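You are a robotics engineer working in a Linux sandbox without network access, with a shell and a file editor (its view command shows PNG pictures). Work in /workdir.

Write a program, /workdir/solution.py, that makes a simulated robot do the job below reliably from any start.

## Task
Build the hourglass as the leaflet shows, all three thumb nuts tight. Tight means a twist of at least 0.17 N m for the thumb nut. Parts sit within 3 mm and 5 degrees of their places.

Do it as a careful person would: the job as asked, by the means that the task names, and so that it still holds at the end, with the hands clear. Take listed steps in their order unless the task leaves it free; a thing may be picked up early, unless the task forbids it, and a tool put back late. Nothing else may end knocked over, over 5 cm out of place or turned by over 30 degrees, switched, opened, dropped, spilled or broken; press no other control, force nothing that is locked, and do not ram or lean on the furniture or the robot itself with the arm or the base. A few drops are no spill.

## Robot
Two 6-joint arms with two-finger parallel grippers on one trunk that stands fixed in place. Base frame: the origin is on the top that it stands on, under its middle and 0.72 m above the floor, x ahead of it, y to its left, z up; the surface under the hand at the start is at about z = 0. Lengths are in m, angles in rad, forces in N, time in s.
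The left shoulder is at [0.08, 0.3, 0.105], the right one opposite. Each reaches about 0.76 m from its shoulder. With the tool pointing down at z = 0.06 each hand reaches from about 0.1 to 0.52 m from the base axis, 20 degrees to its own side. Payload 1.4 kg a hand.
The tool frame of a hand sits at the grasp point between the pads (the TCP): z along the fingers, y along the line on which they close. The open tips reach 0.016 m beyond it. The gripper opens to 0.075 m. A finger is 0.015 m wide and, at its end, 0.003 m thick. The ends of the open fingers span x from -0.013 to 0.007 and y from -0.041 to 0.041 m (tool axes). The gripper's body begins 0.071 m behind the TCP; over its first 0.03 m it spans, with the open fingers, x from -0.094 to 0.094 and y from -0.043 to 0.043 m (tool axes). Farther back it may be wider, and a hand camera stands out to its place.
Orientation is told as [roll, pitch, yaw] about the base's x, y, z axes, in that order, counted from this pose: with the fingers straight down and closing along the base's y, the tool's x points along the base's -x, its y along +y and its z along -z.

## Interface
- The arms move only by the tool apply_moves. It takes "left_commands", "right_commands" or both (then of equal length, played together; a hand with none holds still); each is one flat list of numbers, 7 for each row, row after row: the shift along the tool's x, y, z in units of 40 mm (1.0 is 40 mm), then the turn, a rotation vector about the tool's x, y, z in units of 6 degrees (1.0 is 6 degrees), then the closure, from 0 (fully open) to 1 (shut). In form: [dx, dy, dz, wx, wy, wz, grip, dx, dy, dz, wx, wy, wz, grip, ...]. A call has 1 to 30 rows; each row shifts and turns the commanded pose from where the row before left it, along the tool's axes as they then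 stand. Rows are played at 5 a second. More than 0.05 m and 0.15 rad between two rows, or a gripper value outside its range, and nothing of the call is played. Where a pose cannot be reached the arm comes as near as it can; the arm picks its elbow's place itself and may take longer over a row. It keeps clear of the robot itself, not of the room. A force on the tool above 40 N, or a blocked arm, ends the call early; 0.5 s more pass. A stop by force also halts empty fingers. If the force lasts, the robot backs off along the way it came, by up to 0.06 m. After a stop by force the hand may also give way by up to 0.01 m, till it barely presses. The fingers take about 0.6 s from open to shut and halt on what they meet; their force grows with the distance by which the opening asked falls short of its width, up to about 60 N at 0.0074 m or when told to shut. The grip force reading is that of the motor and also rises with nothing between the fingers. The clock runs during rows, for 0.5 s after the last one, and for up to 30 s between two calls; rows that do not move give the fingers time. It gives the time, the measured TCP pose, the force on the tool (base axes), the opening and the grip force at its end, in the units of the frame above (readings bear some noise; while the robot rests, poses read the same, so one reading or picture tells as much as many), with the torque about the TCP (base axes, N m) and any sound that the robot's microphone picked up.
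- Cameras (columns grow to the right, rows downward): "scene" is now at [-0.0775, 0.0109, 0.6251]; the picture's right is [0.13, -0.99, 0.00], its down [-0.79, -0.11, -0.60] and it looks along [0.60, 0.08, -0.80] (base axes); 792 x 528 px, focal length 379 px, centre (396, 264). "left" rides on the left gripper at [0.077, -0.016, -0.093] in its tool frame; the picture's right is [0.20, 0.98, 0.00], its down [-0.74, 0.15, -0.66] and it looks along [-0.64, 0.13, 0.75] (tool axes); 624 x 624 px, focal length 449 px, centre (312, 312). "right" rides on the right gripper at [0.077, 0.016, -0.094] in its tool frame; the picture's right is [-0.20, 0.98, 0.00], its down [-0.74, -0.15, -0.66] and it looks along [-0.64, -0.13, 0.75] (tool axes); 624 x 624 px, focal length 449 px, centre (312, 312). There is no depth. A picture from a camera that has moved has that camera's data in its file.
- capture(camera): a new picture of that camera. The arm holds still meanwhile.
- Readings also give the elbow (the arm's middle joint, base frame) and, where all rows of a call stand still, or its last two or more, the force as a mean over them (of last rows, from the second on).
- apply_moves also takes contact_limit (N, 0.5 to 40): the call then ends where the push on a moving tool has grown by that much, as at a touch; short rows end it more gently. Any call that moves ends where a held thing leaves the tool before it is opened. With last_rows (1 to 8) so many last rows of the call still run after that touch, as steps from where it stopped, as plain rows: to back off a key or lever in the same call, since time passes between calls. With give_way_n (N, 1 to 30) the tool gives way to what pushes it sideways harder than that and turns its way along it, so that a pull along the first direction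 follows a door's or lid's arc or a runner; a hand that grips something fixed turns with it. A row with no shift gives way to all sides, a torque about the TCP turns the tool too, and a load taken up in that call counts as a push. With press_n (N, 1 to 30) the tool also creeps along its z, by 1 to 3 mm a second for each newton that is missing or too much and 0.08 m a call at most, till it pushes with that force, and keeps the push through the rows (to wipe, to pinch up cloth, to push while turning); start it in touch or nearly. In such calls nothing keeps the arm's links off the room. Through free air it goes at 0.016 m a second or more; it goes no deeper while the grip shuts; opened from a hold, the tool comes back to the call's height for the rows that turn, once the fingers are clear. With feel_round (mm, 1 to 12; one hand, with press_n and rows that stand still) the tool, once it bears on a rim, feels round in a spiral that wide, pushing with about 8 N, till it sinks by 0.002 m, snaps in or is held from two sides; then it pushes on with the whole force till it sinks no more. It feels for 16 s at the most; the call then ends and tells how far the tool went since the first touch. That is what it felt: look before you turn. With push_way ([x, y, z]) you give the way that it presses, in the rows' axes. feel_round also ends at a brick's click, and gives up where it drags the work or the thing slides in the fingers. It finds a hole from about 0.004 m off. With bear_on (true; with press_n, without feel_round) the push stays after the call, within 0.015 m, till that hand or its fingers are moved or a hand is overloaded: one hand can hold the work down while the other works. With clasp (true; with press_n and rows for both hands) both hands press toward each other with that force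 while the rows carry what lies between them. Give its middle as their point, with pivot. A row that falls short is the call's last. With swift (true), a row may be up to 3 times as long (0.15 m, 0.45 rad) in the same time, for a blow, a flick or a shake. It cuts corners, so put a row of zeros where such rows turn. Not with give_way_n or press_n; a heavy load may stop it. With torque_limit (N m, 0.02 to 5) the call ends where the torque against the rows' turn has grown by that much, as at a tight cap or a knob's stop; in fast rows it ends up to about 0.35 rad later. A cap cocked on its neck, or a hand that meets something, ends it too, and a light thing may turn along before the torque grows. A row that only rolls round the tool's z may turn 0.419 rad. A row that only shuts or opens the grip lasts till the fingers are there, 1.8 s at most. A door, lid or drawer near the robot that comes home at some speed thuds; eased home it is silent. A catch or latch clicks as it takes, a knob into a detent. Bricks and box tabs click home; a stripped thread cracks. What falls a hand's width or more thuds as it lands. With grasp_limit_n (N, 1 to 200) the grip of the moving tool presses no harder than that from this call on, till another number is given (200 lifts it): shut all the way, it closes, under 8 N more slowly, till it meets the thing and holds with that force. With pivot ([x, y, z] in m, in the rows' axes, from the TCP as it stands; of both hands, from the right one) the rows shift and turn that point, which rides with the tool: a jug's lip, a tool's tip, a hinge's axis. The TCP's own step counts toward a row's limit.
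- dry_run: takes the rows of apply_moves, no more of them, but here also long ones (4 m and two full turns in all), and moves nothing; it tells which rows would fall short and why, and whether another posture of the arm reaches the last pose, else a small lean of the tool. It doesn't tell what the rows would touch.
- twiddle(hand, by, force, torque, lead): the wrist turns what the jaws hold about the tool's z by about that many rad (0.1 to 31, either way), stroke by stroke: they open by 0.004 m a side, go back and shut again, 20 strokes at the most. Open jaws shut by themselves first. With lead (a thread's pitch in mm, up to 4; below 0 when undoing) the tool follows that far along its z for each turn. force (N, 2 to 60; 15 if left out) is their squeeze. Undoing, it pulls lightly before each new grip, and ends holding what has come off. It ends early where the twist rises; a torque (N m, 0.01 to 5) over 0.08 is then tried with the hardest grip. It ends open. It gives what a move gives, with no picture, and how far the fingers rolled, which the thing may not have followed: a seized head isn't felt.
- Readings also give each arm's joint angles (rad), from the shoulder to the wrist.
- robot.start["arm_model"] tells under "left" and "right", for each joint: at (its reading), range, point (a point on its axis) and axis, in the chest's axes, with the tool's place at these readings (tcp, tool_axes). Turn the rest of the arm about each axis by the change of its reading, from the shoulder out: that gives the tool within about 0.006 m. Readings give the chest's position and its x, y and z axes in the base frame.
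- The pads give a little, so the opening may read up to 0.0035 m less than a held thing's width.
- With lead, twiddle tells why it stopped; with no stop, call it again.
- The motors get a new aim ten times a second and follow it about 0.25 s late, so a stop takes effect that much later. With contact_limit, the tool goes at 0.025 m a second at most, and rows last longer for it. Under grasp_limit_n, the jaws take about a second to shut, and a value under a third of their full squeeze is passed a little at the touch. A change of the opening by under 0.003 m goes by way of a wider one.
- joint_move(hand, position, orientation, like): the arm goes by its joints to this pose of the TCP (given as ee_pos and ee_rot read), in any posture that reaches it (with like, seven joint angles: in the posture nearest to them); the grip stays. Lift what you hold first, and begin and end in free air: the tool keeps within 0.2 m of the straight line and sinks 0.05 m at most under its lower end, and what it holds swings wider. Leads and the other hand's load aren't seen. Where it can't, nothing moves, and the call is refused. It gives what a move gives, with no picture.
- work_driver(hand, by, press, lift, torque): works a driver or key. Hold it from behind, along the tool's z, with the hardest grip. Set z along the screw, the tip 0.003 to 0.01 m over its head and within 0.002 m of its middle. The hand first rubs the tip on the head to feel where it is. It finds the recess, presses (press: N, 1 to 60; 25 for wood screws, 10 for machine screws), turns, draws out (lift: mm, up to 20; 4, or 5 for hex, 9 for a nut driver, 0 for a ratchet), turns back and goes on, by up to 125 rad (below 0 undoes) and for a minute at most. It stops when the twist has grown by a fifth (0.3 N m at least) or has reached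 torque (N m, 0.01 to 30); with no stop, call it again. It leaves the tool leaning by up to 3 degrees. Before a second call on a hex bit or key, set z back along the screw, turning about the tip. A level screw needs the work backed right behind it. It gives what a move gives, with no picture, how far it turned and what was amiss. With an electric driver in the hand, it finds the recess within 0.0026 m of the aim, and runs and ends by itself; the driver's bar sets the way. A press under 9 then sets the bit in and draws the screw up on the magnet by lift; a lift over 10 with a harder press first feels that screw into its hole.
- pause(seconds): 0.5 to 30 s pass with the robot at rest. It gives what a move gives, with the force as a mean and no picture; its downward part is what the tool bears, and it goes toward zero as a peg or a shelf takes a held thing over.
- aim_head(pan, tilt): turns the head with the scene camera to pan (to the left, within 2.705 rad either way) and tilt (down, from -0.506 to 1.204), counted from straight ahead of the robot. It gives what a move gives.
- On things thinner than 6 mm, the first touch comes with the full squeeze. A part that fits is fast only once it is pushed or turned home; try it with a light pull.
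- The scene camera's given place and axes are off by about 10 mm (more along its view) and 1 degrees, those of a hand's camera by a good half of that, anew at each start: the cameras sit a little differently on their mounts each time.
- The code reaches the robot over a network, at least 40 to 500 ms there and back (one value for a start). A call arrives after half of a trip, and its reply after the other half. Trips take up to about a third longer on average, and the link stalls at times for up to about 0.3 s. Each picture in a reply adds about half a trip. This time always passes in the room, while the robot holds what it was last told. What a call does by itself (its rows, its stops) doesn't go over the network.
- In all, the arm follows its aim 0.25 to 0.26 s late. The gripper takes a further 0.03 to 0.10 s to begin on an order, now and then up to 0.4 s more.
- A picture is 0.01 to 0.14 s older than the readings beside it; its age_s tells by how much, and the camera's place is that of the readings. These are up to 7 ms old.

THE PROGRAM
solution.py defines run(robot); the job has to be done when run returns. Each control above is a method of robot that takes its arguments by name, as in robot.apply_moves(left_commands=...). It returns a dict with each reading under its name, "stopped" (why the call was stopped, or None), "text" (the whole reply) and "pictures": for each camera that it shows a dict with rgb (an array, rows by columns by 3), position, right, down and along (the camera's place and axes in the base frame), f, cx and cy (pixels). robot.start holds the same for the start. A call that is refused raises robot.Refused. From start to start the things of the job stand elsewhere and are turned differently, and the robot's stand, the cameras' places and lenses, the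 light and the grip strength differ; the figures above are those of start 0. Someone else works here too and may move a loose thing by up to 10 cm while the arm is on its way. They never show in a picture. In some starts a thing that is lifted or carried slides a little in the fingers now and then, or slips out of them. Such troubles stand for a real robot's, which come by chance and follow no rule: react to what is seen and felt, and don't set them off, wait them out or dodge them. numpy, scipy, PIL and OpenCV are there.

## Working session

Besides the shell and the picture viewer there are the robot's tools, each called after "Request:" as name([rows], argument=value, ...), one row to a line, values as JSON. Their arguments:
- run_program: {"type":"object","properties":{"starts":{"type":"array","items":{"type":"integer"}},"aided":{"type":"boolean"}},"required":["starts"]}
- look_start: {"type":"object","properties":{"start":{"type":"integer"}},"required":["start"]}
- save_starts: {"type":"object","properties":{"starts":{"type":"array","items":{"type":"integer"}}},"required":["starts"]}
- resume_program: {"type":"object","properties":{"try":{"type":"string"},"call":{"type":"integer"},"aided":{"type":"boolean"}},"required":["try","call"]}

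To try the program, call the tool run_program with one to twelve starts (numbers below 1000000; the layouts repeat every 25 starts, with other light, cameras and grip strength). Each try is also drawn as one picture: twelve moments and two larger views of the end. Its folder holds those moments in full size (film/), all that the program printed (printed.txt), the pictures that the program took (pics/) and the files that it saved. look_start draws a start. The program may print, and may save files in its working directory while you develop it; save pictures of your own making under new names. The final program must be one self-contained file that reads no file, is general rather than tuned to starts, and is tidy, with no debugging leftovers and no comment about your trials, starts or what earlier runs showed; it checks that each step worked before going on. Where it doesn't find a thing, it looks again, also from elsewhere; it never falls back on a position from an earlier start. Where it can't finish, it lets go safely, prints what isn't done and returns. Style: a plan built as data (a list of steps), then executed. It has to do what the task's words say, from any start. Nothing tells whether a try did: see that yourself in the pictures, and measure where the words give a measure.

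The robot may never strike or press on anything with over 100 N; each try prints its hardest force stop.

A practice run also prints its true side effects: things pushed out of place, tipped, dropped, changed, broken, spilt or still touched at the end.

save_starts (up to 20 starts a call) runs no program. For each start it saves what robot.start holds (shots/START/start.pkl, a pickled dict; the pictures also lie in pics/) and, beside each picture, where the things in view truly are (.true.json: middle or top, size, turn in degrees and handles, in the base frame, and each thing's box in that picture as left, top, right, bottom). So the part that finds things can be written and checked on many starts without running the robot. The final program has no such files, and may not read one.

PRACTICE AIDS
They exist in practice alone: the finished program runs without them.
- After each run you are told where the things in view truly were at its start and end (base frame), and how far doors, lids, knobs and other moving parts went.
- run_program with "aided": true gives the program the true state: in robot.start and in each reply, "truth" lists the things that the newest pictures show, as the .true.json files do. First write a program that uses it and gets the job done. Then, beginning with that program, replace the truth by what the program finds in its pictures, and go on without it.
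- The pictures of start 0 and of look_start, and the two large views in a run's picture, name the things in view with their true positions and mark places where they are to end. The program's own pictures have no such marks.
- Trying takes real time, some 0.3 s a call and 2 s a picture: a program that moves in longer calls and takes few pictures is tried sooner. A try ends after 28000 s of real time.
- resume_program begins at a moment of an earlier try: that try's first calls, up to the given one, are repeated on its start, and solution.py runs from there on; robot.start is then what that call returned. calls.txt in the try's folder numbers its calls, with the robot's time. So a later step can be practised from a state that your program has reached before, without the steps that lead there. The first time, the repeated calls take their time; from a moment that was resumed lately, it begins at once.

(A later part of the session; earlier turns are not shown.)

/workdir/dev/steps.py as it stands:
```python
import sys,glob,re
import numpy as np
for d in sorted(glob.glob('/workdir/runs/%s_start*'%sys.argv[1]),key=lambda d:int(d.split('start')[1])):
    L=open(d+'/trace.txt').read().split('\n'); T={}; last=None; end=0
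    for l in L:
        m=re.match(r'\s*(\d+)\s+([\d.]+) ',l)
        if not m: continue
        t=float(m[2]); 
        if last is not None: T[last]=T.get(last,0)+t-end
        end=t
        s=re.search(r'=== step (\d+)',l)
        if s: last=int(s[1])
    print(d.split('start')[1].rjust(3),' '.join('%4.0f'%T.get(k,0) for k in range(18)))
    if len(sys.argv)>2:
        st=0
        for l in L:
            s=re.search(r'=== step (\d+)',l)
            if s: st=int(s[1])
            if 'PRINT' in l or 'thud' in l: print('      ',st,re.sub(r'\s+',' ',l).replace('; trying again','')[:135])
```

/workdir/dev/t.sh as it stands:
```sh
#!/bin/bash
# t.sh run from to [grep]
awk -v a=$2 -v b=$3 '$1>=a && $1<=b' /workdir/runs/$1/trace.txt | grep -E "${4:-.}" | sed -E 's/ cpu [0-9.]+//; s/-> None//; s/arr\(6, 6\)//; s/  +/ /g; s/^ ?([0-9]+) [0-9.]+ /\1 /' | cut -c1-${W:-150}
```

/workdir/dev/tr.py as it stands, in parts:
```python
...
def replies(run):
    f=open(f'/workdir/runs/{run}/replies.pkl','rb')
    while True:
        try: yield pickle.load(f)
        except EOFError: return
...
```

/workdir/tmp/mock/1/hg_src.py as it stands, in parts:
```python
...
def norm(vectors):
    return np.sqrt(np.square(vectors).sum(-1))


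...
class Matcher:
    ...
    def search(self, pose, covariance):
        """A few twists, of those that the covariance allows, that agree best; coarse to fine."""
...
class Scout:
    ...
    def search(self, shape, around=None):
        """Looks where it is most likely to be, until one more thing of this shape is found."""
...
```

Request:
run_program(starts=[56,57,36,42,45,29,50,53,35,39,47,49], aided=true)

```text
start 56: the program ran to its end; ended at 2775 s after 1487 calls; force stops 0; side effects: none; picture: runs/028_start56/film.png
truly, at the start (base frame, m): marble foot middle [0.351, 0.192, 0.092], turned -42.0 degrees; glass bulb middle [0.602, 0.408, 0.076], turned -60.0 degrees; cork ring middle [0.346, 0.479, 0.006], turned -93.0 degrees; cork ring middle [0.45, 0.368, 0.006], turned -99.0 degrees; marble top middle [0.196, -0.111, 0.006], turned 126.0 degrees; brass collar middle [0.212, 0.251, 0.013], turned 125.0 degrees; walnut column middle [0.537, 0.339, 0.067], turned -135.0 degrees; brass collar middle [0.422, 0.046, 0.013], turned -116.0 degrees; walnut column middle [0.495, 0.297, 0.067], turned -135.0 degrees; brass collar middle [0.12, 0.151, 0.013], turned 88.0 degrees; walnut column middle [0.453, 0.255, 0.067], turned -135.0 degrees; thumb nut middle [0.283, 0.337, 0.009], turned -97.0 degrees; thumb nut middle [0.278, 0.007, 0.009], turned -48.0 degrees; thumb nut middle [0.132, 0.251, 0.009], turned -85.0 degrees; leaflet middle [0.551, -0.041, 0.133], turned -134.0 degrees
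truly, at the end (base frame, m): marble foot middle [0.35, 0.191, 0.092], turned -44.0 degrees; glass bulb middle [0.351, 0.192, 0.09], turned -135.0 degrees; cork ring middle [0.35, 0.192, 0.019], turned -145.0 degrees; cork ring middle [0.35, 0.192, 0.161], turned -88.0 degrees; marble top middle [0.35, 0.192, 0.167], turned -164.0 degrees; brass collar middle [0.301, 0.204, 0.03], turned -160.0 degrees; walnut column middle [0.364, 0.143, 0.102], turned -168.0 degrees; brass collar middle [0.386, 0.228, 0.03], turned -134.0 degrees; walnut column middle [0.3, 0.204, 0.102], turned 179.0 degrees; brass collar middle [0.364, 0.142, 0.03], turned 54.0 degrees; walnut column middle [0.385, 0.228, 0.102], turned -139.0 degrees; thumb nut middle [0.386, 0.228, 0.182], turned -79.0 degrees; thumb nut middle [0.301, 0.204, 0.182], turned -18.0 degrees; thumb nut middle [0.364, 0.142, 0.182], turned 163.0 degrees; leaflet middle [0.551, -0.041, 0.133], turned -134.0 degrees
The hourglass is built.
step 17 calls 1487 t 2775 cpu 122 retries 0

start 57: the program ran to its end; ended at 695 s after 365 calls; force stops 0; side effects: none; picture: runs/028_start57/film.png
truly, at the start (base frame, m): marble foot middle [0.299, -0.064, 0.092], turned -85.0 degrees; glass bulb middle [0.381, 0.39, 0.027], turned 155.0 degrees; cork ring middle [0.291, 0.056, 0.006], turned 11.0 degrees; cork ring middle [0.144, 0.009, 0.006], turned 118.0 degrees; marble top middle [0.354, -0.367, 0.006], turned 92.0 degrees; brass collar middle [0.324, -0.177, 0.013], turned 154.0 degrees; walnut column middle [0.298, 0.281, 0.067], turned -123.0 degrees; brass collar middle [0.413, -0.097, 0.013], turned 134.0 degrees; walnut column middle [0.266, 0.23, 0.067], turned -123.0 degrees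; brass collar middle [0.022, -0.184, 0.013], turned -32.0 degrees; walnut column middle [0.233, 0.18, 0.067], turned -123.0 degrees; thumb nut middle [0.151, -0.137, 0.009], turned -146.0 degrees; thumb nut middle [0.198, -0.066, 0.009], turned -92.0 degrees; thumb nut middle [0.125, -0.082, 0.009], turned -157.0 degrees; parts board middle [0.299, 0.209, 0.012], turned -123.0 degrees; faux plant middle [0.275, 0.421, 0.105], turned -90.0 degrees
truly, at the end (base frame, m): 
Stopped: the brass collar lies otherwise than it seemed. Not done: put a collar on rod 2; put a collar on rod 3; put a column on rod 1; put a column on rod 2; p
step 6 calls 365 t 695 cpu 132 retries 8

start 36: the program ran to its end; ended at 3288 s after 2011 calls; force stops 0; side effects: none; picture: runs/028_start36/film.png
truly, at the start (base frame, m): marble foot middle [0.449, 0.129, 0.092], turned 140.0 degrees; glass bulb middle [0.554, 0.388, 0.027], turned -69.0 degrees; cork ring middle [0.426, 0.325, 0.006], turned -139.0 degrees; cork ring middle [0.242, 0.13, 0.006], turned 61.0 degrees; marble top middle [0.344, -0.008, 0.006], turned -138.0 degrees; brass collar middle [0.505, 0.028, 0.013], turned -170.0 degrees; walnut column middle [0.589, 0.349, 0.067], turned -107.0 degrees; brass collar middle [0.235, 0.22, 0.013], turned 56.0 degrees; walnut column middle [0.572, 0.291, 0.067], turned -107.0 degrees; brass collar middle [0.139, 0.078, 0.013], turned -108.0 degrees; walnut column middle [0.554, 0.234, 0.067], turned -107.0 degrees; thumb nut middle [0.19, 0.058, 0.009], turned -49.0 degrees; thumb nut middle [0.367, 0.214, 0.009], turned 118.0 degrees; thumb nut middle [0.149, 0.006, 0.009], turned 79.0 degrees; parts board middle [0.61, 0.28, 0.012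], turned -107.0 degrees; leaflet middle [0.64, -0.027, 0.133], turned -135.0 degrees
truly, at the end (base frame, m): marble foot middle [0.449, 0.129, 0.092], turned 140.0 degrees; glass bulb middle [0.451, 0.129, 0.09], turned -177.0 degrees; cork ring middle [0.45, 0.13, 0.161], turned -148.0 degrees; cork ring middle [0.451, 0.13, 0.019], turned 50.0 degrees; marble top middle [0.45, 0.129, 0.167], turned -101.0 degrees; walnut column middle [0.5, 0.12, 0.102], turned -14.0 degrees; brass collar middle [0.432, 0.177, 0.031], turned 96.0 degrees; walnut column middle [0.417, 0.09, 0.102], turned -94.0 degrees; brass collar middle [0.416, 0.09, 0.031], turned 166.0 degrees; walnut column middle [0.432, 0.177, 0.102], turned -155.0 degrees; thumb nut middle [0.432, 0.177, 0.182], turned 44.0 degrees; thumb nut middle [0.367, 0.214, 0.009], turned 118.0 degrees; thumb nut middle [0.194, 0.194, 0.012], turned -101.0 degrees; leaflet middle [-0.135, -0.515, 0.133], turned -135.0 degrees
Stopped: the thumb nut can't be made out in the fingers. Not done: screw a thumb nut onto rod 2; screw a thumb nut onto rod 3; tighten the thumb nut on rod 1; t
step 13 calls 2011 t 3288 cpu 190 retries 15

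start 42: the program ran to its end; ended at 3327 s after 2135 calls; force stops 0; side effects: none; picture: runs/028_start42/film.png
truly, at the start (base frame, m): marble foot middle [0.392, 0.218, 0.092], turned 135.0 degrees; glass bulb middle [0.695, 0.166, 0.027], turned -119.0 degrees; cork ring middle [0.546, 0.461, 0.006], turned -144.0 degrees; cork ring middle [0.39, 0.389, 0.006], turned 89.0 degrees; marble top middle [0.372, 0.0, 0.006], turned -39.0 degrees; brass collar middle [0.248, 0.198, 0.013], turned 146.0 degrees; walnut column middle [0.582, 0.373, 0.067], turned -126.0 degrees; brass collar middle [0.114, -0.032, 0.013], turned -132.0 degrees; walnut column middle [0.546, 0.324, 0.067], turned -126.0 degrees; brass collar middle [0.207, -0.035, 0.013], turned -170.0 degrees; walnut column middle [0.511, 0.276, 0.067], turned -126.0 degrees; thumb nut middle [0.486, 0.081, 0.009], turned 20.0 degrees; thumb nut middle [0.288, -0.065, 0.009], turned 138.0 degrees; thumb nut middle [0.322, 0.13, 0.009], turned -55.0 degrees; leaflet middle [0.601, -0.053, 0.133], turned -132.0 degrees
truly, at the end (base frame, m): marble foot middle [0.392, 0.218, 0.092], turned 134.0 degrees; glass bulb middle [0.393, 0.217, 0.09], turned -13.0 degrees; cork ring middle [0.393, 0.218, 0.161], turned -151.0 degrees; cork ring middle [0.392, 0.217, 0.019], turned -152.0 degrees; marble top middle [0.392, 0.217, 0.167], turned 14.0 degrees; brass collar middle [0.441, 0.203, 0.03], turned 106.0 degrees; walnut column middle [0.441, 0.203, 0.102], turned 172.0 degrees; brass collar middle [0.356, 0.182, 0.03], turned 30.0 degrees; walnut column middle [0.356, 0.182, 0.102], turned -86.0 degrees; brass collar middle [0.381, 0.267, 0.03], turned -122.0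 degrees; walnut column middle [0.381, 0.267, 0.102], turned -145.0 degrees; thumb nut middle [0.355, 0.182, 0.182], turned -20.0 degrees; thumb nut middle [0.38, 0.267, 0.182], turned 108.0 degrees; thumb nut middle [0.441, 0.203, 0.182], turned -92.0 degrees
The hourglass is built.
step 17 calls 2135 t 3327 cpu 177 retries 1

start 45: the program ran to its end; ended at 2189 s after 1325 calls; force stops 0; side effects: none; picture: runs/028_start45/film.png
truly, at the start (base frame, m): marble foot middle [0.356, 0.209, 0.092], turned -131.0 degrees; glass bulb middle [0.696, 0.285, 0.076], turned -144.0 degrees; cork ring middle [0.537, 0.17, 0.006], turned -132.0 degrees; cork ring middle [0.311, 0.327, 0.006], turned -109.0 degrees; marble top middle [0.286, -0.039, 0.006], turned -135.0 degrees; brass collar middle [0.21, 0.037, 0.013], turned 55.0 degrees; walnut column middle [0.594, 0.381, 0.067], turned -129.0 degrees; brass collar middle [0.441, 0.088, 0.013], turned -136.0 degrees; walnut column middle [0.556, 0.334, 0.067], turned -129.0 degrees; brass collar middle [0.194, 0.233, 0.013], turned -47.0 degrees; walnut column middle [0.519, 0.287, 0.067], turned -129.0 degrees; thumb nut middle [0.18, -0.122, 0.009], turned -153.0 degrees; thumb nut middle [0.341, 0.064, 0.009], turned 91.0 degrees; thumb nut middle [0.281, 0.139, 0.009], turned -145.0 degrees; parts board middle [0.587, 0.309, 0.012], turned -129.0 degrees; leaflet middle [0.561, -0.024, 0.133], turned -135.0 degrees
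truly, at the end (base frame, m): marble foot middle [0.356, 0.209, 0.092], turned -131.0 degrees; glass bulb middle [0.358, 0.208, 0.09], turned 145.0 degrees; cork ring middle [0.357, 0.208, 0.161], turned -138.0 degrees; marble top middle [0.356, 0.209, 0.167], turned -131.0 degrees; brass collar middle [0.366, 0.259, 0.03], turned 14.0 degrees; walnut column middle [0.394, 0.175, 0.102], turned -159.0 degrees; brass collar middle [0.308, 0.193, 0.03], turned -116.0 degrees; walnut column middle [0.308, 0.193, 0.102], turned -136.0 degrees; brass collar middle [0.394, 0.176, 0.031], turned 25.0 degrees; walnut column middle [0.366, 0.259, 0.102], turned -166.0 degrees; thumb nut middle [0.308, 0.193, 0.182], turned -109.0 degrees; thumb nut middle [0.366, 0.259, 0.182], turned 82.0 degrees; thumb nut middle [0.394, 0.175, 0.182], turned 132.0 degrees; leaflet middle [0.561, -0.024, 0.133], turned -135.0 degrees
The hourglass is built.
step 17 calls 1325 t 2189 cpu 95 retries 1

start 29: the program ran to its end; ended at 2419 s after 1516 calls; force stops 0; side effects: none; picture: runs/028_start29/film.png
truly, at the start (base frame, m): marble foot middle [0.375, 0.424, 0.092], turned -167.0 degrees; glass bulb middle [0.511, 0.091, 0.055], turned 20.0 degrees; cork ring middle [0.204, 0.052, 0.006], turned -137.0 degrees; cork ring middle [0.269, 0.331, 0.006], turned 61.0 degrees; marble top middle [0.113, -0.165, 0.006], turned 140.0 degrees; brass collar middle [0.28, 0.099, 0.013], turned 73.0 degrees; walnut column middle [0.441, 0.265, 0.067], turned -137.0 degrees; brass collar middle [0.218, 0.123, 0.013], turned 70.0 degrees; walnut column middle [0.398, 0.224, 0.067], turned -137.0 degrees; brass collar middle [0.092, 0.09, 0.013], turned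 -105.0 degrees; walnut column middle [0.354, 0.183, 0.067], turned -137.0 degrees; thumb nut middle [0.133, 0.142, 0.009], turned 1.0 degrees; thumb nut middle [0.251, 0.257, 0.009], turned -81.0 degrees; thumb nut middle [0.359, 0.056, 0.009], turned -43.0 degrees; parts board middle [0.425, 0.195, 0.012], turned -137.0 degrees; leaflet middle [0.528, -0.062, 0.133], turned -136.0 degrees
truly, at the end (base frame, m): marble foot middle [0.376, 0.427, 0.092], turned -170.0 degrees; glass bulb middle [0.377, 0.427, 0.09], turned 91.0 degrees; cork ring middle [0.377, 0.427, 0.019], turned 120.0 degrees; marble top middle [0.377, 0.427, 0.167], turned -50.0 degrees; brass collar middle [0.415, 0.46, 0.031], turned 110.0 degrees; walnut column middle [0.385, 0.377, 0.102], turned -44.0 degrees; brass collar middle [0.385, 0.377, 0.031], turned 127.0 degrees; walnut column middle [0.328, 0.444, 0.102], turned 150.0 degrees; brass collar middle [0.329, 0.444, 0.031], turned 25.0 degrees; walnut column middle [0.415, 0.46, 0.102], turned -136.0 degrees; thumb nut middle [0.415, 0.46, 0.182], turned 58.0 degrees; thumb nut middle [0.381, 0.428, 0.178], turned 53.0 degrees; thumb nut middle [0.328, 0.444, 0.182], turned 64.0 degrees; leaflet middle [0.528, -0.062, 0.133], turned -136.0 degrees
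Stopped: no thumb nut can be taken as it lies. Not done: screw a thumb nut onto rod 3; tighten the thumb nut on rod 1; tighten the thumb nut on rod 2; tighten t
step 14 calls 1516 t 2419 cpu 139 retries 12

start 50: the program ran to its end; ended at 2557 s after 1731 calls; force stops 0; side effects: none; picture: runs/028_start50/film.png
truly, at the start (base frame, m): marble foot middle [0.356, 0.19, 0.092], turned -112.0 degrees; glass bulb middle [0.593, 0.213, 0.076], turned 16.0 degrees; cork ring middle [0.158, 0.25, 0.006], turned -25.0 degrees; cork ring middle [0.549, 0.163, 0.006], turned -129.0 degrees; marble top middle [0.286, -0.039, 0.006], turned -135.0 degrees; brass collar middle [0.131, 0.069, 0.013], turned 111.0 degrees; walnut column middle [0.61, 0.405, 0.067], turned -151.0 degrees; brass collar middle [0.256, 0.12, 0.013], turned 30.0 degrees; walnut column middle [0.557, 0.375, 0.067], turned -151.0 degrees; brass collar middle [0.249, 0.055, 0.013], turned 42.0 degrees; walnut column middle [0.505, 0.346, 0.067], turned -151.0 degrees; thumb nut middle [0.183, 0.127, 0.009], turned -101.0 degrees; thumb nut middle [0.502, 0.099, 0.009], turned -64.0 degrees; thumb nut middle [0.386, 0.025, 0.009], turned -85.0 degrees; parts board middle [0.577, 0.341, 0.012], turned -151.0 degrees; leaflet middle [0.553, -0.04, 0.133], turned -135.0 degrees
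truly, at the end (base frame, m): marble foot middle [0.357, 0.192, 0.092], turned -111.0 degrees; glass bulb middle [0.358, 0.193, 0.09], turned 56.0 degrees; cork ring middle [0.358, 0.192, 0.161], turned 176.0 degrees; marble top middle [0.357, 0.192, 0.167], turned -111.0 degrees; brass collar middle [0.35, 0.242, 0.031], turned 173.0 degrees; brass collar middle [0.317, 0.16, 0.031], turned 33.0 degrees; walnut column middle [0.317, 0.159, 0.102], turned -178.0 degrees; brass collar middle [0.404, 0.173, 0.031], turned 93.0 degrees; walnut column middle [0.349, 0.242, 0.102], turned 97.0 degrees; thumb nut middle [0.349, 0.242, 0.182], turned 8.0 degrees; thumb nut middle [0.851, 0.371, 0.012], turned -72.0 degrees; thumb nut middle [0.317, 0.16, 0.182], turned -90.0 degrees; leaflet middle [0.553, -0.04, 0.133], turned -135.0 degrees
Stopped: no thumb nut can be taken as it lies. Not done: screw a thumb nut onto rod 3; tighten the thumb nut on rod 1; tighten the thumb nut on rod 2; tighten t
step 14 calls 1731 t 2557 cpu 149 retries 9

start 53: the program ran to its end; ended at 2610 s after 1604 calls; force stops 0; side effects: none; picture: runs/028_start53/film.png
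truly, at the start (base frame, m): marble foot middle [0.396, 0.142, 0.092], turned -129.0 degrees; glass bulb middle [0.475, 0.387, 0.076], turned 29.0 degrees; cork ring middle [0.391, 0.322, 0.006], turned -102.0 degrees; marble top middle [0.18, -0.062, 0.006], turned -145.0 degrees; brass collar middle [0.279, 0.006, 0.013], turned -124.0 degrees; walnut column middle [0.59, 0.307, 0.067], turned -137.0 degrees; brass collar middle [0.161, 0.104, 0.013], turned -153.0 degrees; walnut column middle [0.546, 0.266, 0.067], turned -137.0 degrees; brass collar middle [0.357, -0.038, 0.013], turned -46.0 degrees; walnut column middle [0.502, 0.225, 0.067], turned -137.0 degrees; thumb nut middle [0.288, 0.215, 0.009], turned 49.0 degrees; thumb nut middle [0.239, 0.039, 0.009], turned 64.0 degrees; thumb nut middle [0.086, 0.031, 0.009], turned -148.0 degrees; parts board middle [0.573, 0.237, 0.012], turned -137.0 degrees; leaflet middle [0.573, -0.068, 0.133], turned -135.0 degrees; faux plant middle [0.704, 0.456, 0.105], turned -135.0 degrees
truly, at the end (base frame, m): marble foot middle [0.395, 0.142, 0.092], turned -131.0 degrees; glass bulb middle [0.396, 0.142, 0.09], turned 27.0 degrees; cork ring middle [0.395, 0.142, 0.161], turned -155.0 degrees; marble top middle [0.394, 0.142, 0.167], turned -131.0 degrees; brass collar middle [0.347, 0.125, 0.03], turned -113.0 degrees; walnut column middle [0.433, 0.108, 0.102], turned -165.0 degrees; brass collar middle [0.433, 0.108, 0.03], turned 156.0 degrees; walnut column middle [0.347, 0.125, 0.102], turned -148.0 degrees; brass collar middle [0.405, 0.192, 0.03], turned -64.0 degrees; walnut column middle [0.405, 0.192, 0.102], turned 178.0 degrees; thumb nut middle [0.405, 0.192, 0.182], turned 59.0 degrees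; thumb nut middle [0.433, 0.108, 0.182], turned 127.0 degrees; thumb nut middle [0.347, 0.125, 0.182], turned 104.0 degrees; leaflet middle [0.573, -0.068, 0.133], turned -135.0 degrees
The hourglass is built.
step 17 calls 1604 t 2610 cpu 112 retries 5

start 35: the program ran to its end; ended at 2694 s after 1572 calls; force stops 0; side effects: none; picture: runs/028_start35/film.png
truly, at the start (base frame, m): marble foot middle [0.386, 0.1, 0.092], turned 152.0 degrees; glass bulb middle [0.61, 0.173, 0.076], turned -81.0 degrees; cork ring middle [0.234, 0.238, 0.006], turned -50.0 degrees; cork ring middle [0.476, 0.45, 0.006], turned 105.0 degrees; marble top middle [0.315, -0.219, 0.006], turned 131.0 degrees; brass collar middle [0.423, 0.292, 0.013], turned -21.0 degrees; walnut column middle [0.543, 0.298, 0.067], turned -133.0 degrees; brass collar middle [0.188, 0.203, 0.013], turned 175.0 degrees; walnut column middle [0.502, 0.254, 0.067], turned -133.0 degrees; brass collar middle [0.206, -0.023, 0.013], turned -64.0 degrees; walnut column middle [0.462, 0.21, 0.067], turned -133.0 degrees; thumb nut middle [0.091, -0.027, 0.009], turned -112.0 degrees; thumb nut middle [0.36, -0.047, 0.009], turned -132.0 degrees; thumb nut middle [0.19, 0.07, 0.009], turned -113.0 degrees; parts board middle [0.532, 0.227, 0.012], turned -133.0 degrees; leaflet middle [0.629, -0.03, 0.133], turned -135.0 degrees
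truly, at the end (base frame, m): marble foot middle [0.385, 0.102, 0.092], turned 147.0 degrees; glass bulb middle [0.386, 0.103, 0.09], turned -104.0 degrees; cork ring middle [0.385, 0.102, 0.019], turned 96.0 degrees; cork ring middle [0.386, 0.103, 0.161], turned 12.0 degrees; marble top middle [0.385, 0.102, 0.167], turned 147.0 degrees; brass collar middle [0.362, 0.147, 0.03], turned -48.0 degrees; brass collar middle [0.358, 0.059, 0.03], turned 92.0 degrees; walnut column middle [0.357, 0.059, 0.102], turned -159.0 degrees; walnut column middle [0.361, 0.147, 0.102], turned 150.0 degrees; thumb nut middle [0.436, 0.099, 0.182], turned -19.0 degrees; thumb nut middle [0.362, 0.147, 0.182], turned -145.0 degrees; thumb nut middle [0.357, 0.059, 0.182], turned -69.0 degrees
The hourglass is built.
step 17 calls 1572 t 2694 cpu 107 retries 0

start 39: the program ran to its end; ended at 3137 s after 1888 calls; force stops 0; side effects: keypad leaflet was pushed out of place; picture: runs/028_start39/film.png
truly, at the start (base frame, m): marble foot middle [0.308, 0.306, 0.092], turned -92.0 degrees; glass bulb middle [0.477, 0.511, 0.076], turned 115.0 degrees; cork ring middle [0.488, 0.192, 0.006], turned 23.0 degrees; cork ring middle [0.584, 0.133, 0.006], turned -45.0 degrees; marble top middle [0.367, 0.046, 0.006], turned -42.0 degrees; brass collar middle [0.221, -0.049, 0.013], turned 31.0 degrees; walnut column middle [0.697, 0.376, 0.067], turned -137.0 degrees; brass collar middle [0.281, -0.024, 0.013], turned 33.0 degrees; walnut column middle [0.653, 0.335, 0.067], turned -137.0 degrees; brass collar middle [0.119, 0.025, 0.013], turned -88.0 degrees; walnut column middle [0.609, 0.294, 0.067], turned -137.0 degrees; thumb nut middle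 [0.222, 0.055, 0.009], turned -51.0 degrees; thumb nut middle [0.449, 0.146, 0.009], turned 37.0 degrees; thumb nut middle [0.275, 0.097, 0.009], turned -72.0 degrees; parts board middle [0.68, 0.306, 0.012], turned -137.0 degrees; leaflet middle [0.632, -0.024, 0.133], turned -135.0 degrees
truly, at the end (base frame, m): marble foot middle [0.308, 0.307, 0.092], turned -92.0 degrees; glass bulb middle [0.308, 0.307, 0.09], turned 125.0 degrees; cork ring middle [0.309, 0.307, 0.161], turned 32.0 degrees; marble top middle [0.309, 0.307, 0.167], turned 29.0 degrees; brass collar middle [0.359, 0.305, 0.031], turned 120.0 degrees; walnut column middle [0.282, 0.264, 0.102], turned -121.0 degrees; brass collar middle [0.282, 0.264, 0.031], turned 82.0 degrees; walnut column middle [0.284, 0.352, 0.102], turned -178.0 degrees; brass collar middle [0.285, 0.352, 0.031], turned 22.0 degrees; walnut column middle [0.359, 0.305, 0.102], turned -160.0 degrees; thumb nut middle [0.31, 0.308, 0.178], turned 63.0 degrees; thumb nut middle [0.284, 0.352, 0.182], turned 55.0 degrees; thumb nut middle [0.359, 0.305, 0.182], turned -95.0 degrees; leaflet middle [-0.046, -0.599, 0.133], turned -126.0 degrees
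Stopped: no thumb nut can be taken as it lies. Not done: screw a thumb nut onto rod 3; tighten the thumb nut on rod 1; tighten the thumb nut on rod 2; tighten t
step 14 calls 1888 t 3136 cpu 217 retries 11

start 47: the program ran to its end; ended at 2478 s after 1454 calls; force stops 0; side effects: none; picture: runs/028_start47/film.png
truly, at the start (base frame, m): marble foot middle [0.172, -0.48, 0.092], turned 39.0 degrees; glass bulb middle [0.35, -0.199, 0.084], turned -17.0 degrees; cork ring middle [0.434, -0.213, 0.006], turned 171.0 degrees; cork ring middle [0.439, -0.324, 0.006], turned 113.0 degrees; marble top middle [0.43, -0.525, 0.006], turned -90.0 degrees; brass collar middle [0.429, -0.637, 0.013], turned 107.0 degrees; walnut column middle [0.236, -0.068, 0.067], turned -82.0 degrees; brass collar middle [0.359, -0.281, 0.013], turned 117.0 degrees; walnut column middle [0.244, -0.127, 0.067], turned -82.0 degrees; brass collar middle [0.446, -0.403, 0.013], turned -96.0 degrees; walnut column middle [0.253, -0.186, 0.067], turned -82.0 degrees; thumb nut middle [0.248, -0.331, 0.009], turned -79.0 degrees; thumb nut middle [0.327, -0.572, 0.009], turned 162.0 degrees; thumb nut middle [0.321, -0.493, 0.009], turned 140.0 degrees; faux plant middle [0.325, 0.171, 0.105], turned -90.0 degrees; planter liner middle [0.245, 0.285, 0.033], turned -90.0 degrees
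truly, at the end (base frame, m): marble foot middle [0.164, -0.468, 0.092], turned 35.0 degrees; glass bulb middle [0.164, -0.469, 0.09], turned -110.0 degrees; cork ring middle [0.164, -0.467, 0.161], turned 71.0 degrees; marble top middle [0.164, -0.468, 0.167], turned -85.0 degrees; brass collar middle [0.136, -0.426, 0.031], turned 72.0 degrees; walnut column middle [0.143, -0.515, 0.102], turned -174.0 degrees; walnut column middle [0.136, -0.426, 0.102], turned 94.0 degrees; brass collar middle [0.143, -0.514, 0.03], turned 179.0 degrees; thumb nut middle [0.143, -0.514, 0.182], turned -91.0 degrees
The hourglass is built.
step 17 calls 1454 t 2478 cpu 100 retries 0

start 49: the program ran to its end; ended at 3588 s after 1866 calls; force stops 0; side effects: none; picture: runs/028_start49/film.png
truly, at the start (base frame, m): marble foot middle [0.371, 0.014, 0.092], turned 42.0 degrees; glass bulb middle [0.384, 0.296, 0.076], turned 108.0 degrees; cork ring middle [0.51, 0.388, 0.006], turned -51.0 degrees; cork ring middle [0.268, 0.252, 0.006], turned 52.0 degrees; marble top middle [0.127, -0.141, 0.006], turned -105.0 degrees; brass collar middle [0.39, 0.148, 0.013], turned -97.0 degrees; walnut column middle [0.593, 0.298, 0.067], turned -131.0 degrees; brass collar middle [0.26, -0.016, 0.013], turned -71.0 degrees; walnut column middle [0.554, 0.253, 0.067], turned -131.0 degrees; brass collar middle [0.225, 0.074, 0.013], turned 106.0 degrees; walnut column middle [0.514, 0.207, 0.067], turned -131.0 degrees; thumb nut middle [0.451, 0.133, 0.009], turned 10.0 degrees; thumb nut middle [0.3, 0.104, 0.009], turned 63.0 degrees; thumb nut middle [0.333, -0.197, 0.009], turned 11.0 degrees; parts board middle [0.584, 0.226, 0.012], turned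 -131.0 degrees; leaflet middle [0.569, -0.068, 0.133], turned -138.0 degrees
truly, at the end (base frame, m): marble foot middle [0.372, 0.009, 0.092], turned 36.0 degrees; glass bulb middle [0.373, 0.009, 0.09], turned 53.0 degrees; cork ring middle [0.373, 0.008, 0.161], turned -87.0 degrees; cork ring middle [0.372, 0.009, 0.019], turned -126.0 degrees; marble top middle [0.372, 0.009, 0.167], turned -85.0 degrees; brass collar middle [0.342, 0.05, 0.03], turned -87.0 degrees; walnut column middle [0.35, -0.038, 0.102], turned -170.0 degrees; brass collar middle [0.351, -0.038, 0.03], turned -32.0 degrees; walnut column middle [0.342, 0.051, 0.102], turned 137.0 degrees; thumb nut middle [0.342, 0.05, 0.182], turned -72.0 degrees; thumb nut middle [0.351, -0.038, 0.182], turned 15.0 degrees; thumb nut middle [0.422, 0.014, 0.182], turned 6.0 degrees; leaflet middle [0.569, -0.068, 0.133], turned -138.0 degrees
The hourglass is built.
step 17 calls 1866 t 3588 cpu 141 retries 1
```

```bash
cd /workdir; python3 dev/steps.py 028 1 | grep -v "heard: thud" | cut -c1-140 | awk '{k=$0; sub(/^ *[0-9]+ +[0-9]+ +[0-9.]+ /,"",k); if(k!=p) print; p=k}'
```

```text
 29    9   90   98  163   83  109   90  133   76   80   85  155  752  364  131    0    0    0
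       11  715 1045.8 PRINT the left arm was stopped: stopped in row 8 (left hand): the held thing left the tool; the commanded pose is now 
       12  851 1241.4 PRINT the thumb nut doesn't sit right
       12  884 1287.7 PRINT the fingers did not close on the thumb nut
       12  954 1374.9 PRINT the thumb nut was not where it had been seen
       14 1453 2306.7 PRINT no thumb nut can be taken as it lies
       14 1514 2413.4 PRINT Stopped: no thumb nut can be taken as it lies. Not done: screw a thumb nut onto rod 3; tighten the thumb nut on 
 35    9   79   93   97   59   42  118  172  108   85  105  139  397  484  610   27   26   43
       17 1569 2685.7 PRINT The hourglass is built.
 36    9   93  124  294   61   42  231  120  118   78  423   92 1503   99    0    0    0    0
       3  181 334.4 PRINT the left arm was stopped: stopped in row 4 (left hand): the held thing left the tool; the commanded pose is now th
       8  603 1007.2 PRINT the left arm was stopped: stopped in row 15 (left hand): the held thing left the tool; the commanded pose is now 
       10  770 1310.7 PRINT the fingers did not close on the walnut column
       10  868 1449.2 PRINT the walnut column was not where it had been seen
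       12 1236 2133.6 PRINT the thumb nut doesn't sit right
       12 1824 3032.3 PRINT the thumb nut doesn't go on
       13 1951 3211.5 PRINT the thumb nut can't be made out in the fingers
       13 2001 3269.6 PRINT Stopped: the thumb nut can't be made out in the fingers. Not done: screw a thumb nut onto rod 2; screw a thumb n
 39    9   91  205   75   72   62   68   62   95  116   99  107  418 1253  405    0    0    0
       12  684 1090.2 PRINT the left arm was stopped: stopped in row 11 (left hand): the held thing left the tool; the commanded pose is now
       13 1037 1715.7 PRINT the thumb nut doesn't sit right
       13 1233 1965.9 PRINT the thumb nut doesn't go on
       13 1455 2280.6 PRINT the fingers did not close on the thumb nut
       13 1475 2314.2 PRINT the thumb nut has not stayed in its place
       14 1724 2790.0 PRINT no thumb nut can be taken as it lies
       14 1790 2936.3 PRINT a thumb nut is nowhere to be seen
       14 1852 3065.0 PRINT no thumb nut can be taken as it lies
       14 1886 3130.9 PRINT Stopped: no thumb nut can be taken as it lies. Not done: screw a thumb nut onto rod 3; tighten the thumb nut on 
 42    9  102  199  233   59  173   93   66  101  486  104   85  472  595  474   24   24   30
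       9 1041 1462.1 PRINT the left arm was stopped: out of reach
       17 2133 3320.9 PRINT The hourglass is built.
 45    9   66  110  108   80  107   47   63   94  107   84   75  395  387  384   24   18   32
       2  52 92.4 PRINT the cork ring was not where it had been seen
       17 1323 2182.3 PRINT The hourglass is built.
 47    9  134   88  138  113   88   96   91   92   97   91  125  432  443  368   22   24   25
       17 1452 2474.2 PRINT The hourglass is built.
 49   10   68   98  100   62  122   73  396  122  108   94  168  823  732  489   46   40   37
       13 1251 2273.6 PRINT the left arm was stopped: stopped in row 7 (left hand): the held thing left the tool; the commanded pose is now 
       17 1863 3581.2 PRINT The hourglass is built.
 50    9   61   97  148   90   97  159  132  109  164   99  488  388  363  153    0    0    0
       5  288 428.8 PRINT the left arm was stopped: stopped in row 8 (left hand): the held thing left the tool; the commanded pose is now th
       6  358 522.0 PRINT the brass collar was not where it had been seen
       11 1195 1597.1 PRINT the marble top doesn't go on
       14 1669 2433.3 PRINT the left arm was stopped: stopped in row 20 (left hand): the held thing left the tool; the commanded pose is now
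       14 1683 2459.4 PRINT no thumb nut can be taken as it lies
       14 1729 2549.8 PRINT Stopped: no thumb nut can be taken as it lies. Not done: screw a thumb nut onto rod 3; tighten the thumb nut on 
 53    9   87   87   90   56   68   77  103   67  260  110   85  458  476  489   27   27   37
       9  617 849.7 PRINT the left arm was stopped: out of reach
       12  810 1106.5 PRINT the thumb nut lies otherwise than it seemed
       12  818 1119.3 PRINT the thumb nut was not where it had been seen
       13 1068 1580.8 PRINT the left arm was stopped: stopped in row 21 (left hand): the held thing left the tool; the commanded pose is now
       13 1094 1613.5 PRINT the left arm was stopped: stopped in row 12 (left hand): the held thing left the tool; the commanded pose is now
       17 1602 2603.3 PRINT The hourglass is built.
 56   10   97  100  150   63   69  108  234   95   76   74  107  442  420  638   28   26   36
       17 1485 2767.9 PRINT The hourglass is built.
 57    9  122  109  192   68   65  131    0    0    0    0    0    0    0    0    0    0    0
       3  143 306.4 PRINT the fingers did not close on the glass bulb
       3  158 333.9 PRINT the glass bulb was not where it had been seen
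       6  325 603.7 PRINT the left arm was stopped: stopped in row 8 (left hand): the held thing left the tool; the commanded pose is now th
       6  337 631.8 PRINT the brass collar lies otherwise than it seemed
       6  363 688.4 PRINT Stopped: the brass collar lies otherwise than it seemed. Not done: put a collar on rod 2; put a collar on rod 3; p
```

```bash
cd /workdir; n=$(grep -m1 "step 12" runs/028_start29/trace.txt | awk '{print $1}'); W=160 dev/t.sh 028_start29 $n 890 | grep -v "^[0-9]* line\|settle" | sed -E 's/ (foot|boar|leaf|plan|bulb|ring|coll|colu)(\([^)]*\))?//g' | head -90
```

```text
801 look left top(-17,6,-1)
801 === step 12 screw a thumb nut onto rod 1
801 screw_on nut
801 pick_up nut
801 choose_pick World [nut,nut,nut] nut False -> <0.6 left [237. 261. 9.] tilt 27> calls 0
801 take left nut Grip <0.5 >
802 open_to 0.044 calls 1
803 restart calls 1
805 travel [-0.441 -0.39 2.31 1.18 -0.469 -1.479] 0.044 calls 4
806 look left nut(-14,3,0)
808 glide P[234.8 257.2 39.2] 0.022 calls 2
809 look left nut(-14,3,0)
811 glide P[234.7 257.2 21.2] 0.007 calls 2
812 look left nut(-14,3,0)
813 shut 15 calls 1 gap 23.8
815 glide P[234.1 257.4 59.8] 0.011 calls 2
816 look left nut(-14,4,0 t2/0)
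816 bring left nut
818 travel [0.46 0.141 1.335 1.176 0.026 0.042] calls 2
819 look left top(-17,6,-2) nut(-15,7,-3 t1/2)
821 glide arr(2, 4, 4) 0.011 calls 2
821 enter left nut 4.887
822 look left top(-17,6,-2) nut(-16,7,-3 t2/1)
829 look left top(-17,6,-2) nut(-15,7,-3 t2/2)
832 look left top(-17,6,-2) nut(-15,7,-2 t1/2)
833 dip [0. 0.] 0.006 0.003197 [-0.001 0.028 -0.011 0.002 0.001 -0. ]
834 dip [0. 0.] 0.01 0.003291 [-0.002 0.032 -0.011 0.002 0. -0.001]
835 dip [0. 0.] 0.013 0.003703 [ 0. 0.04 -0.011 0.003 0.001 -0. ]
836 look left top(-17,6,-2) nut(-15,8,-4 t3/1)
836 is_on [1.09 0.735 7.739] 3.261
836 note_threaded nut nut
836 release left nut
837 open_to 0.036 calls 1
839 withdraw calls 2
839 locate nut nut
840 look left top(-17,6,-2) nut(-5,15,-12 t2/90)
840 view left [0.398 0.459 0.173] 0.2 nut [[0.272 0.394 0.305]]
842 travel [ 0.266 -0.065 1.456 1.333 -0.382 -1.746] None calls 2
843 look left top(-17,6,-2) nut(-17,9,1 t6/90)
843 view left [0.386 0.453 0.186] 0.2 nut [[0.272 0.394 0.305],[0.411 0.315 0.312]]
845 travel [ 1.172 0.127 1.72 1.508 1.034 -1.674] None calls 2
846 look left top(-16,5,-0) nut(-17,7,2 t8/90) nut(-12,4,-0)(-
846 view left [0.386 0.451 0.187] 0.2 nut [[0.272 0.394 0.305],[0.411 0.315 0.312],[0.306 0.551 0.341]]
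850 travel [ 0.818 -0.16 1.59 1.271 0.673 1.272] None calls 4
851 look left top(-16,4,-0) nut(-17,7,2 t8/90)
851 PRINT the thumb nut doesn't sit right; trying again
851 recover nut
852 withdraw calls 1
852 === step 12 screw a thumb nut onto rod 1
852 screw_on nut
852 pick_up nut
852 choose_pick World [nut] nut False -> <1.8 left [386. 451. 187.] tilt 27> calls 0
852 take left nut Grip <1.8 >
853 open_to 0.044 calls 1
855 travel [0.462 0.019 1.341 1.17 0.096 0.146] 0.044 calls 3
856 look left top(-16,4,-0) !nut(-17,7,2 t8/90)
856 view left [0.386 0.451 0.187] 0.25 nut
858 travel [ 0.585 -0.164 1.334 1.438 0.169 -0.77 ] None calls 2
859 look left top(-16,4,-0) nut(-17,7,3 t8/90)
861 travel [0.464 0.02 1.335 1.175 0.101 0.153] calls 2
863 glide P[381.4 449.6 216.9] 0.022 calls 2
865 look left top(-16,4,-0) !nut(-17,7,3 t8/90)
865 view left [0.386 0.451 0.188] 0.25 nut
867 withdraw 0.0436 calls 2
868 restart calls 1
870 travel [ 0.585 -0.163 1.332 1.439 0.169 -0.77 ] None calls 5
871 look left top(-16,4,-0) nut(-17,7,3 t8/90)
873 travel [ 0.462 -0.023 1.545 1.023 0.094 0.151] calls 2
875 glide P[381.6 449.4 198.8] 0.007 calls 2
877 look left !nut(-17,7,3 t8/90)
883 shut 15 calls 1 gap 16.9
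884 open_to 0.044 calls 1
884 PRINT the fingers did not close on the thumb nut; trying again
884 recover nut
886 withdraw calls 2
886 === step 12 screw a thumb nut onto rod 1
886 screw_on nut
886 pick_up nut
886 choose_pick World [nut] nut False -> <1.7 left [386. 451. 188.] tilt 27> calls 0
886 take left nut Grip <1.7 >
888 travel [0.459 0.023 1.335 1.175 0.09 0.146] 0.044 calls 2
889 look left top(-16,4,-0) !nut(-16,6,2 t8/90)
889 view left [0.386 0.451 0.187] 0.25 nut
```

```bash
cd /workdir; cat dev/tr.py; cat dev/zoom.py; cat dev/mont.py; grep -n "NUT\b" src/20_shapes.py | head; grep -n "^NUT" -A8 src/20_shapes.py | tail -14; grep -n "^TOP" -A14 src/20_shapes.py
```

```text
"""truth of things by name over calls: python3 dev/tr.py run name from to"""
import sys,pickle
def replies(run):
    f=open(f'/workdir/runs/{run}/replies.pkl','rb')
    while True:
        try: yield pickle.load(f)
        except EOFError: return
if __name__=='__main__':
    last=None
    for n,name,kw,r in replies(sys.argv[1]):
        if int(sys.argv[3])<=n<=int(sys.argv[4]):
            s=[(t['name'][-4:],t['centre'],t['yaw'],t['tilt']) for t in r.get('truth',[]) if any(k in t['name'] for k in sys.argv[2].split(','))]
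            if s!=last: print(n,name,*s)
            last=s
"""python3 dev/zoom.py run:n:shapeName ... -> tmp/a.png (raw and overlay crops about the held or named thing)"""
import sys; sys.path.insert(0,'/workdir/dev')
from st import *; from hg import *
from mont import mont
def crop(run,n,name,S=420):
    w=state(run,n,True); raw=cv2.imread(f'/workdir/runs/{run}/st/{n:04d}.png')
    ts=[t for t in w.found() if name in t.shape.name]; t=min(ts,key=lambda t:norm(t.middle-w.arms['left' if w.eye=='scene' else w.eye].pose[:3,3]))
    P=w.picture.project(w.matcher(t.shape,t).outline(t.pose_in(w.camera))[0]); c=(P.min(0)+P.max(0))/2; h=max(np.ptp(P,axis=0))*.6+6; s=S/2/h
    M=np.array([[s,0,S/2-s*c[0]],[0,s,S/2-s*c[1]]]); im=cv2.warpAffine(raw,M,(S,S),flags=cv2.INTER_CUBIC); im=(255*(im/255.)**.7).astype(np.uint8); ov=im.copy()
    for q in P@M[:,:2].T+M[:,2]: cv2.circle(ov,tuple(int(x*8) for x in q),10,(0,255,0) if w.sees(t) else (0,0,255),-1,cv2.LINE_AA,3)
    return im,ov
if __name__=='__main__':
    L=[crop(a.split(':')[0],int(a.split(':')[1]),a.split(':')[2]) for a in sys.argv[1:]]
    mont([l[0] for l in L]+[l[1] for l in L],'/workdir/tmp/a.png',len(L))
import sys, cv2, numpy as np, os
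def mont(files,out,cols=3,scale=1.0,gamma=1.0):
    ims=[]
    for f in files:
        im=cv2.imread(f) if isinstance(f,str) else f.copy()
        if gamma!=1: im=(255*(im/255.)**gamma).astype(np.uint8)
        im=cv2.resize(im,None,fx=scale,fy=scale,interpolation=cv2.INTER_AREA if scale<1 else cv2.INTER_CUBIC)
        if isinstance(f,str): cv2.putText(im,f.split('/')[-3][-8:]+' '+os.path.basename(f)[:-4],(4,14),0,0.45,(0,255,255),1)
        ims.append(im)
    h=max(i.shape[0] for i in ims); w=max(i.shape[1] for i in ims)
    rows=-(-len(ims)//cols); M=np.zeros((rows*h,min(cols,len(ims))*w,3),np.uint8)
    for k,im in enumerate(ims): M[k//cols*h:k//cols*h+im.shape[0],k%cols*w:k%cols*w+im.shape[1]]=im
    cv2.imwrite(out,M)
if __name__=='__main__':
    mont(sys.argv[4:],'/workdir/tmp/a.png',int(sys.argv[1]),float(sys.argv[2]),float(sys.argv[3]))
244:FOOT, TOP, CORK, BULB, NUT = make_foot(), make_top(), make_cork(), make_bulb(), make_nut()
9:NUT_START = 179 * MM   # where a nut rests before its thread takes
10-UPPER_RING_LEVEL = 155 * MM
11-BOARD_HEIGHT = 8 * MM
12-
13-# Colours against the table's, as (warmth, greenness, lightness): mean, spread.
14-TINTS = {
15-    "brass": ((0.95, 0.21, -0.5), (0.40, 0.08, 0.7)),
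16-    "cork": ((0.58, 0.03, -0.25), (0.15, 0.05, 0.5)),
17-    "walnut": ((0.62, -0.04, -1.1), (0.22, 0.06, 0.45)),
```

```bash
cd /workdir; cat > tmp/t8.py <<'EOF'
import sys,glob,re; sys.path.insert(0,'/workdir/dev')
import numpy as np
from tr import replies
for d in sorted(glob.glob('/workdir/runs/%s_start*'%sys.argv[1])):
    run=d.split('/')[-1]; T={n:r.get('truth',[]) for n,name,kw,r in replies(run)}
    def nut(n):
        for m in range(n,n+4):
            t=T.get(m,[]); top=[x for x in t if 'top' in x['name']]; N=[x for x in t if 'nut' in x['name'] and x['centre'][2]>.17 and (x['centre'][2]>.1835 or x['tilt']>20)]
            if N and top:
                x=N[0]; a=np.radians(top[0]['yaw']-30)+np.arange(3)*2*np.pi/3; R=np.array(top[0]['centre'][:2])+.051*np.c_[np.cos(a),np.sin(a)]
                return '%.0f/%.0f/t%.0f'%(193-x['centre'][2]*1000,np.linalg.norm(R-x['centre'][:2],axis=1).min()*1000,x['tilt'])
        return '?'
    st=0; out=''
    for l in open(d+'/trace.txt'):
        s=re.search(r'=== step (\d+)',l)
        if s: st=int(s[1])
        if st<12: continue
        f=l.split()
        if len(f)<3: continue
        if f[2]=='enter': out+='\n%s %s:'%(run[-2:],f[0])
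        if f[2]=='dip':
            v=re.search(r'\] (\S+) (\S+) \[',l); out+=(' |' if v[1]=='0.006' else ' ')+'%.1f'%(float(v[2])*1000)
        if f[2]=='is_on': out+=' on%.1f(%s)'%(float(f[-1]),nut(int(f[0])))
        if f[2]=='release': rel=int(f[0]); out+=' REL '+nut(rel+3)
    print(out,end='')
EOF
python3 tmp/t8.py 028 | cut -c1-220; python3 tmp/t8.py 026 | cut -c1-200
```

```text
29 821: |3.2 3.3 3.7 on3.3(0/2/t1) REL 8/18/t90
29 987: |2.5 2.7 |1.2 5.8 on4.6(5/0/t0) REL 5/1/t0
29 1276: |4.9 on4.7(15/47/t90) REL 15/47/t90
35 746: |4.9 on4.4(5/0/t0) REL 5/0/t0
35 931: |2.0 2.2 |4.5 on4.3(5/1/t0) REL 5/1/t0
35 1181: |1.1 1.3 |-0.8 |4.2 on3.6(5/0/t0) REL 5/0/t0
36 1045: |5.2 on5.2(5/1/t0) REL 5/1/t0
36 1258: |-5.9 |-6.1 |-5.8 |-5.9 |-6.0 |-5.7 |-5.9 |-5.2 |-5.2 |-5.3 |-5.4
36 1941:
39 712: |5.7 on4.9(5/1/t0) REL 5/1/t0
39 900: |1.5 3.0 |2.1 4.0 on1.5(1/8/t177) |5.0 on8.0(2/12/t172) REL 9/15/t156
39 1057: |-2.6 |-3.4 |-3.1 |-3.3 |-3.4 |-2.9 |-3.3 |-3.0 |-2.8 |-2.0 |-1.9
39 1247: |-1.8 |-1.2 |-2.4 |-2.7 |-2.4 |-1.1 |-1.8 |-0.8 |6.3 on3.6(5/13/t175) REL 9/14/t154
39 1499: |4.8 on3.8(11/31/t180) REL 11/31/t180
42 1238: |1.5 1.4 |4.5 on4.0(5/1/t0) REL 5/1/t0
42 1496: |0.7 |0.8 |1.0 |1.0 |1.4 1.4 |4.8 on4.1(5/1/t0) REL 5/1/t0
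42 1860: |1.4 1.3 |5.2 on4.3(5/1/t0) REL 5/1/t0
45 689: |5.1 on5.0(5/1/t0) REL 5/1/t0
45 872: |4.6 on5.1(5/1/t0) REL 5/1/t0
45 1110: |2.1 5.6 on5.2(5/1/t0) REL 5/1/t0
47 741: |4.2 on4.4(5/0/t0) REL 5/0/t0
47 950: |4.1 on4.1(5/1/t0) REL 5/1/t0
47 1235: |4.4 on4.4(5/1/t0) REL 5/1/t0
49 891: |1.1 1.2 |0.5 |5.1 on5.1(5/1/t0) REL 5/1/t0
49 1277: |-1.6 |3.1 3.3 3.2 |3.2 3.2 3.2 |3.4 3.3 3.4 |-1.4 |3.7 on3.4(5/2/t0) REL 5/2/t0
49 1604: |-0.3 |4.3 on4.1(5/1/t0) REL 5/1/t0
50 1263: |4.7 on4.7(5/1/t0) REL 5/1/t0
50 1475: |5.4 on5.2(5/0/t0) REL 5/0/t0
53 838: |4.6 on4.4(5/0/t0) REL 5/0/t0
53 1122: |4.4 on3.8(5/1/t0) REL 5/1/t0
53 1324: |0.7 |4.7 on4.0(5/0/t0) REL 5/0/t0
56 743: |0.5 |4.9 on4.5(5/0/t0) REL 5/0/t0
56 947: |4.8 on4.6(5/1/t0) REL 5/1/t0
56 1174: |0.7 |0.6 |0.4 |1.4 5.6 on4.7(5/0/t0) REL 5/0/t0

53 606: |5.3 on4.6(5/0/t0) REL 5/1/t0
53 916: |-0.2 |3.9 on3.7(5/1/t0) REL 5/1/t0
53 1195: |0.8 |-0.2 |-0.1 |-0.2 |-0.4 |-0.1 |0.2 |0.6 |0.0 |0.3 |-0.0
53 1414:
54 1697: |6.1 on5.4(5/1/t0) REL 5/1/t0
60 783: |5.2 on4.6(5/1/t0) REL 5/0/t0
60 1124: |4.7 on4.4(5/1/t0) REL 5/1/t0
60 1377: |4.8 on4.2(5/1/t0) REL 5/1/t0
62 757: |1.2 6.2 on5.2(5/1/t0) REL 5/1/t0
62 1043: |5.1 on4.7(5/1/t0) REL 5/1/t0
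64 903: |4.8 on4.4(5/1/t0) REL 5/1/t0
64 1153: |3.7 on4.0(5/1/t0) REL 5/1/t0
64 1416: |4.2 on4.0(5/1/t0) REL 5/1/t0
65 768: |5.1 on4.9(5/1/t0) REL 5/1/t0
65 1092: |4.9 on4.4(5/2/t0) REL 5/2/t0
65 1366: |1.0 |1.3 1.5 |1.0 |5.4 on4.9(5/1/t0) REL 5/1/t0
67 1071: |0.7 |3.3 3.5 on3.9(5/1/t0) REL 5/1/t0
67 1464: |4.1 on4.4(5/1/t0) REL 5/1/t0
72 727: |4.2 on4.2(5/0/t0) REL 5/0/t0
72 959: |4.9 on4.0(5/1/t0) REL 5/1/t0
72 1344: |3.4 3.8 on3.2(5/1/t0) REL 5/1/t0
73 843: |1.2 1.5 |5.2 on4.3(5/0/t0) REL 5/0/t0
73 1262: |2.0 2.1 |4.9 on4.0(5/1/t0) REL 5/1/t0
74 743: |4.2 on4.3(5/1/t0) REL 5/1/t0
74 1344:
```

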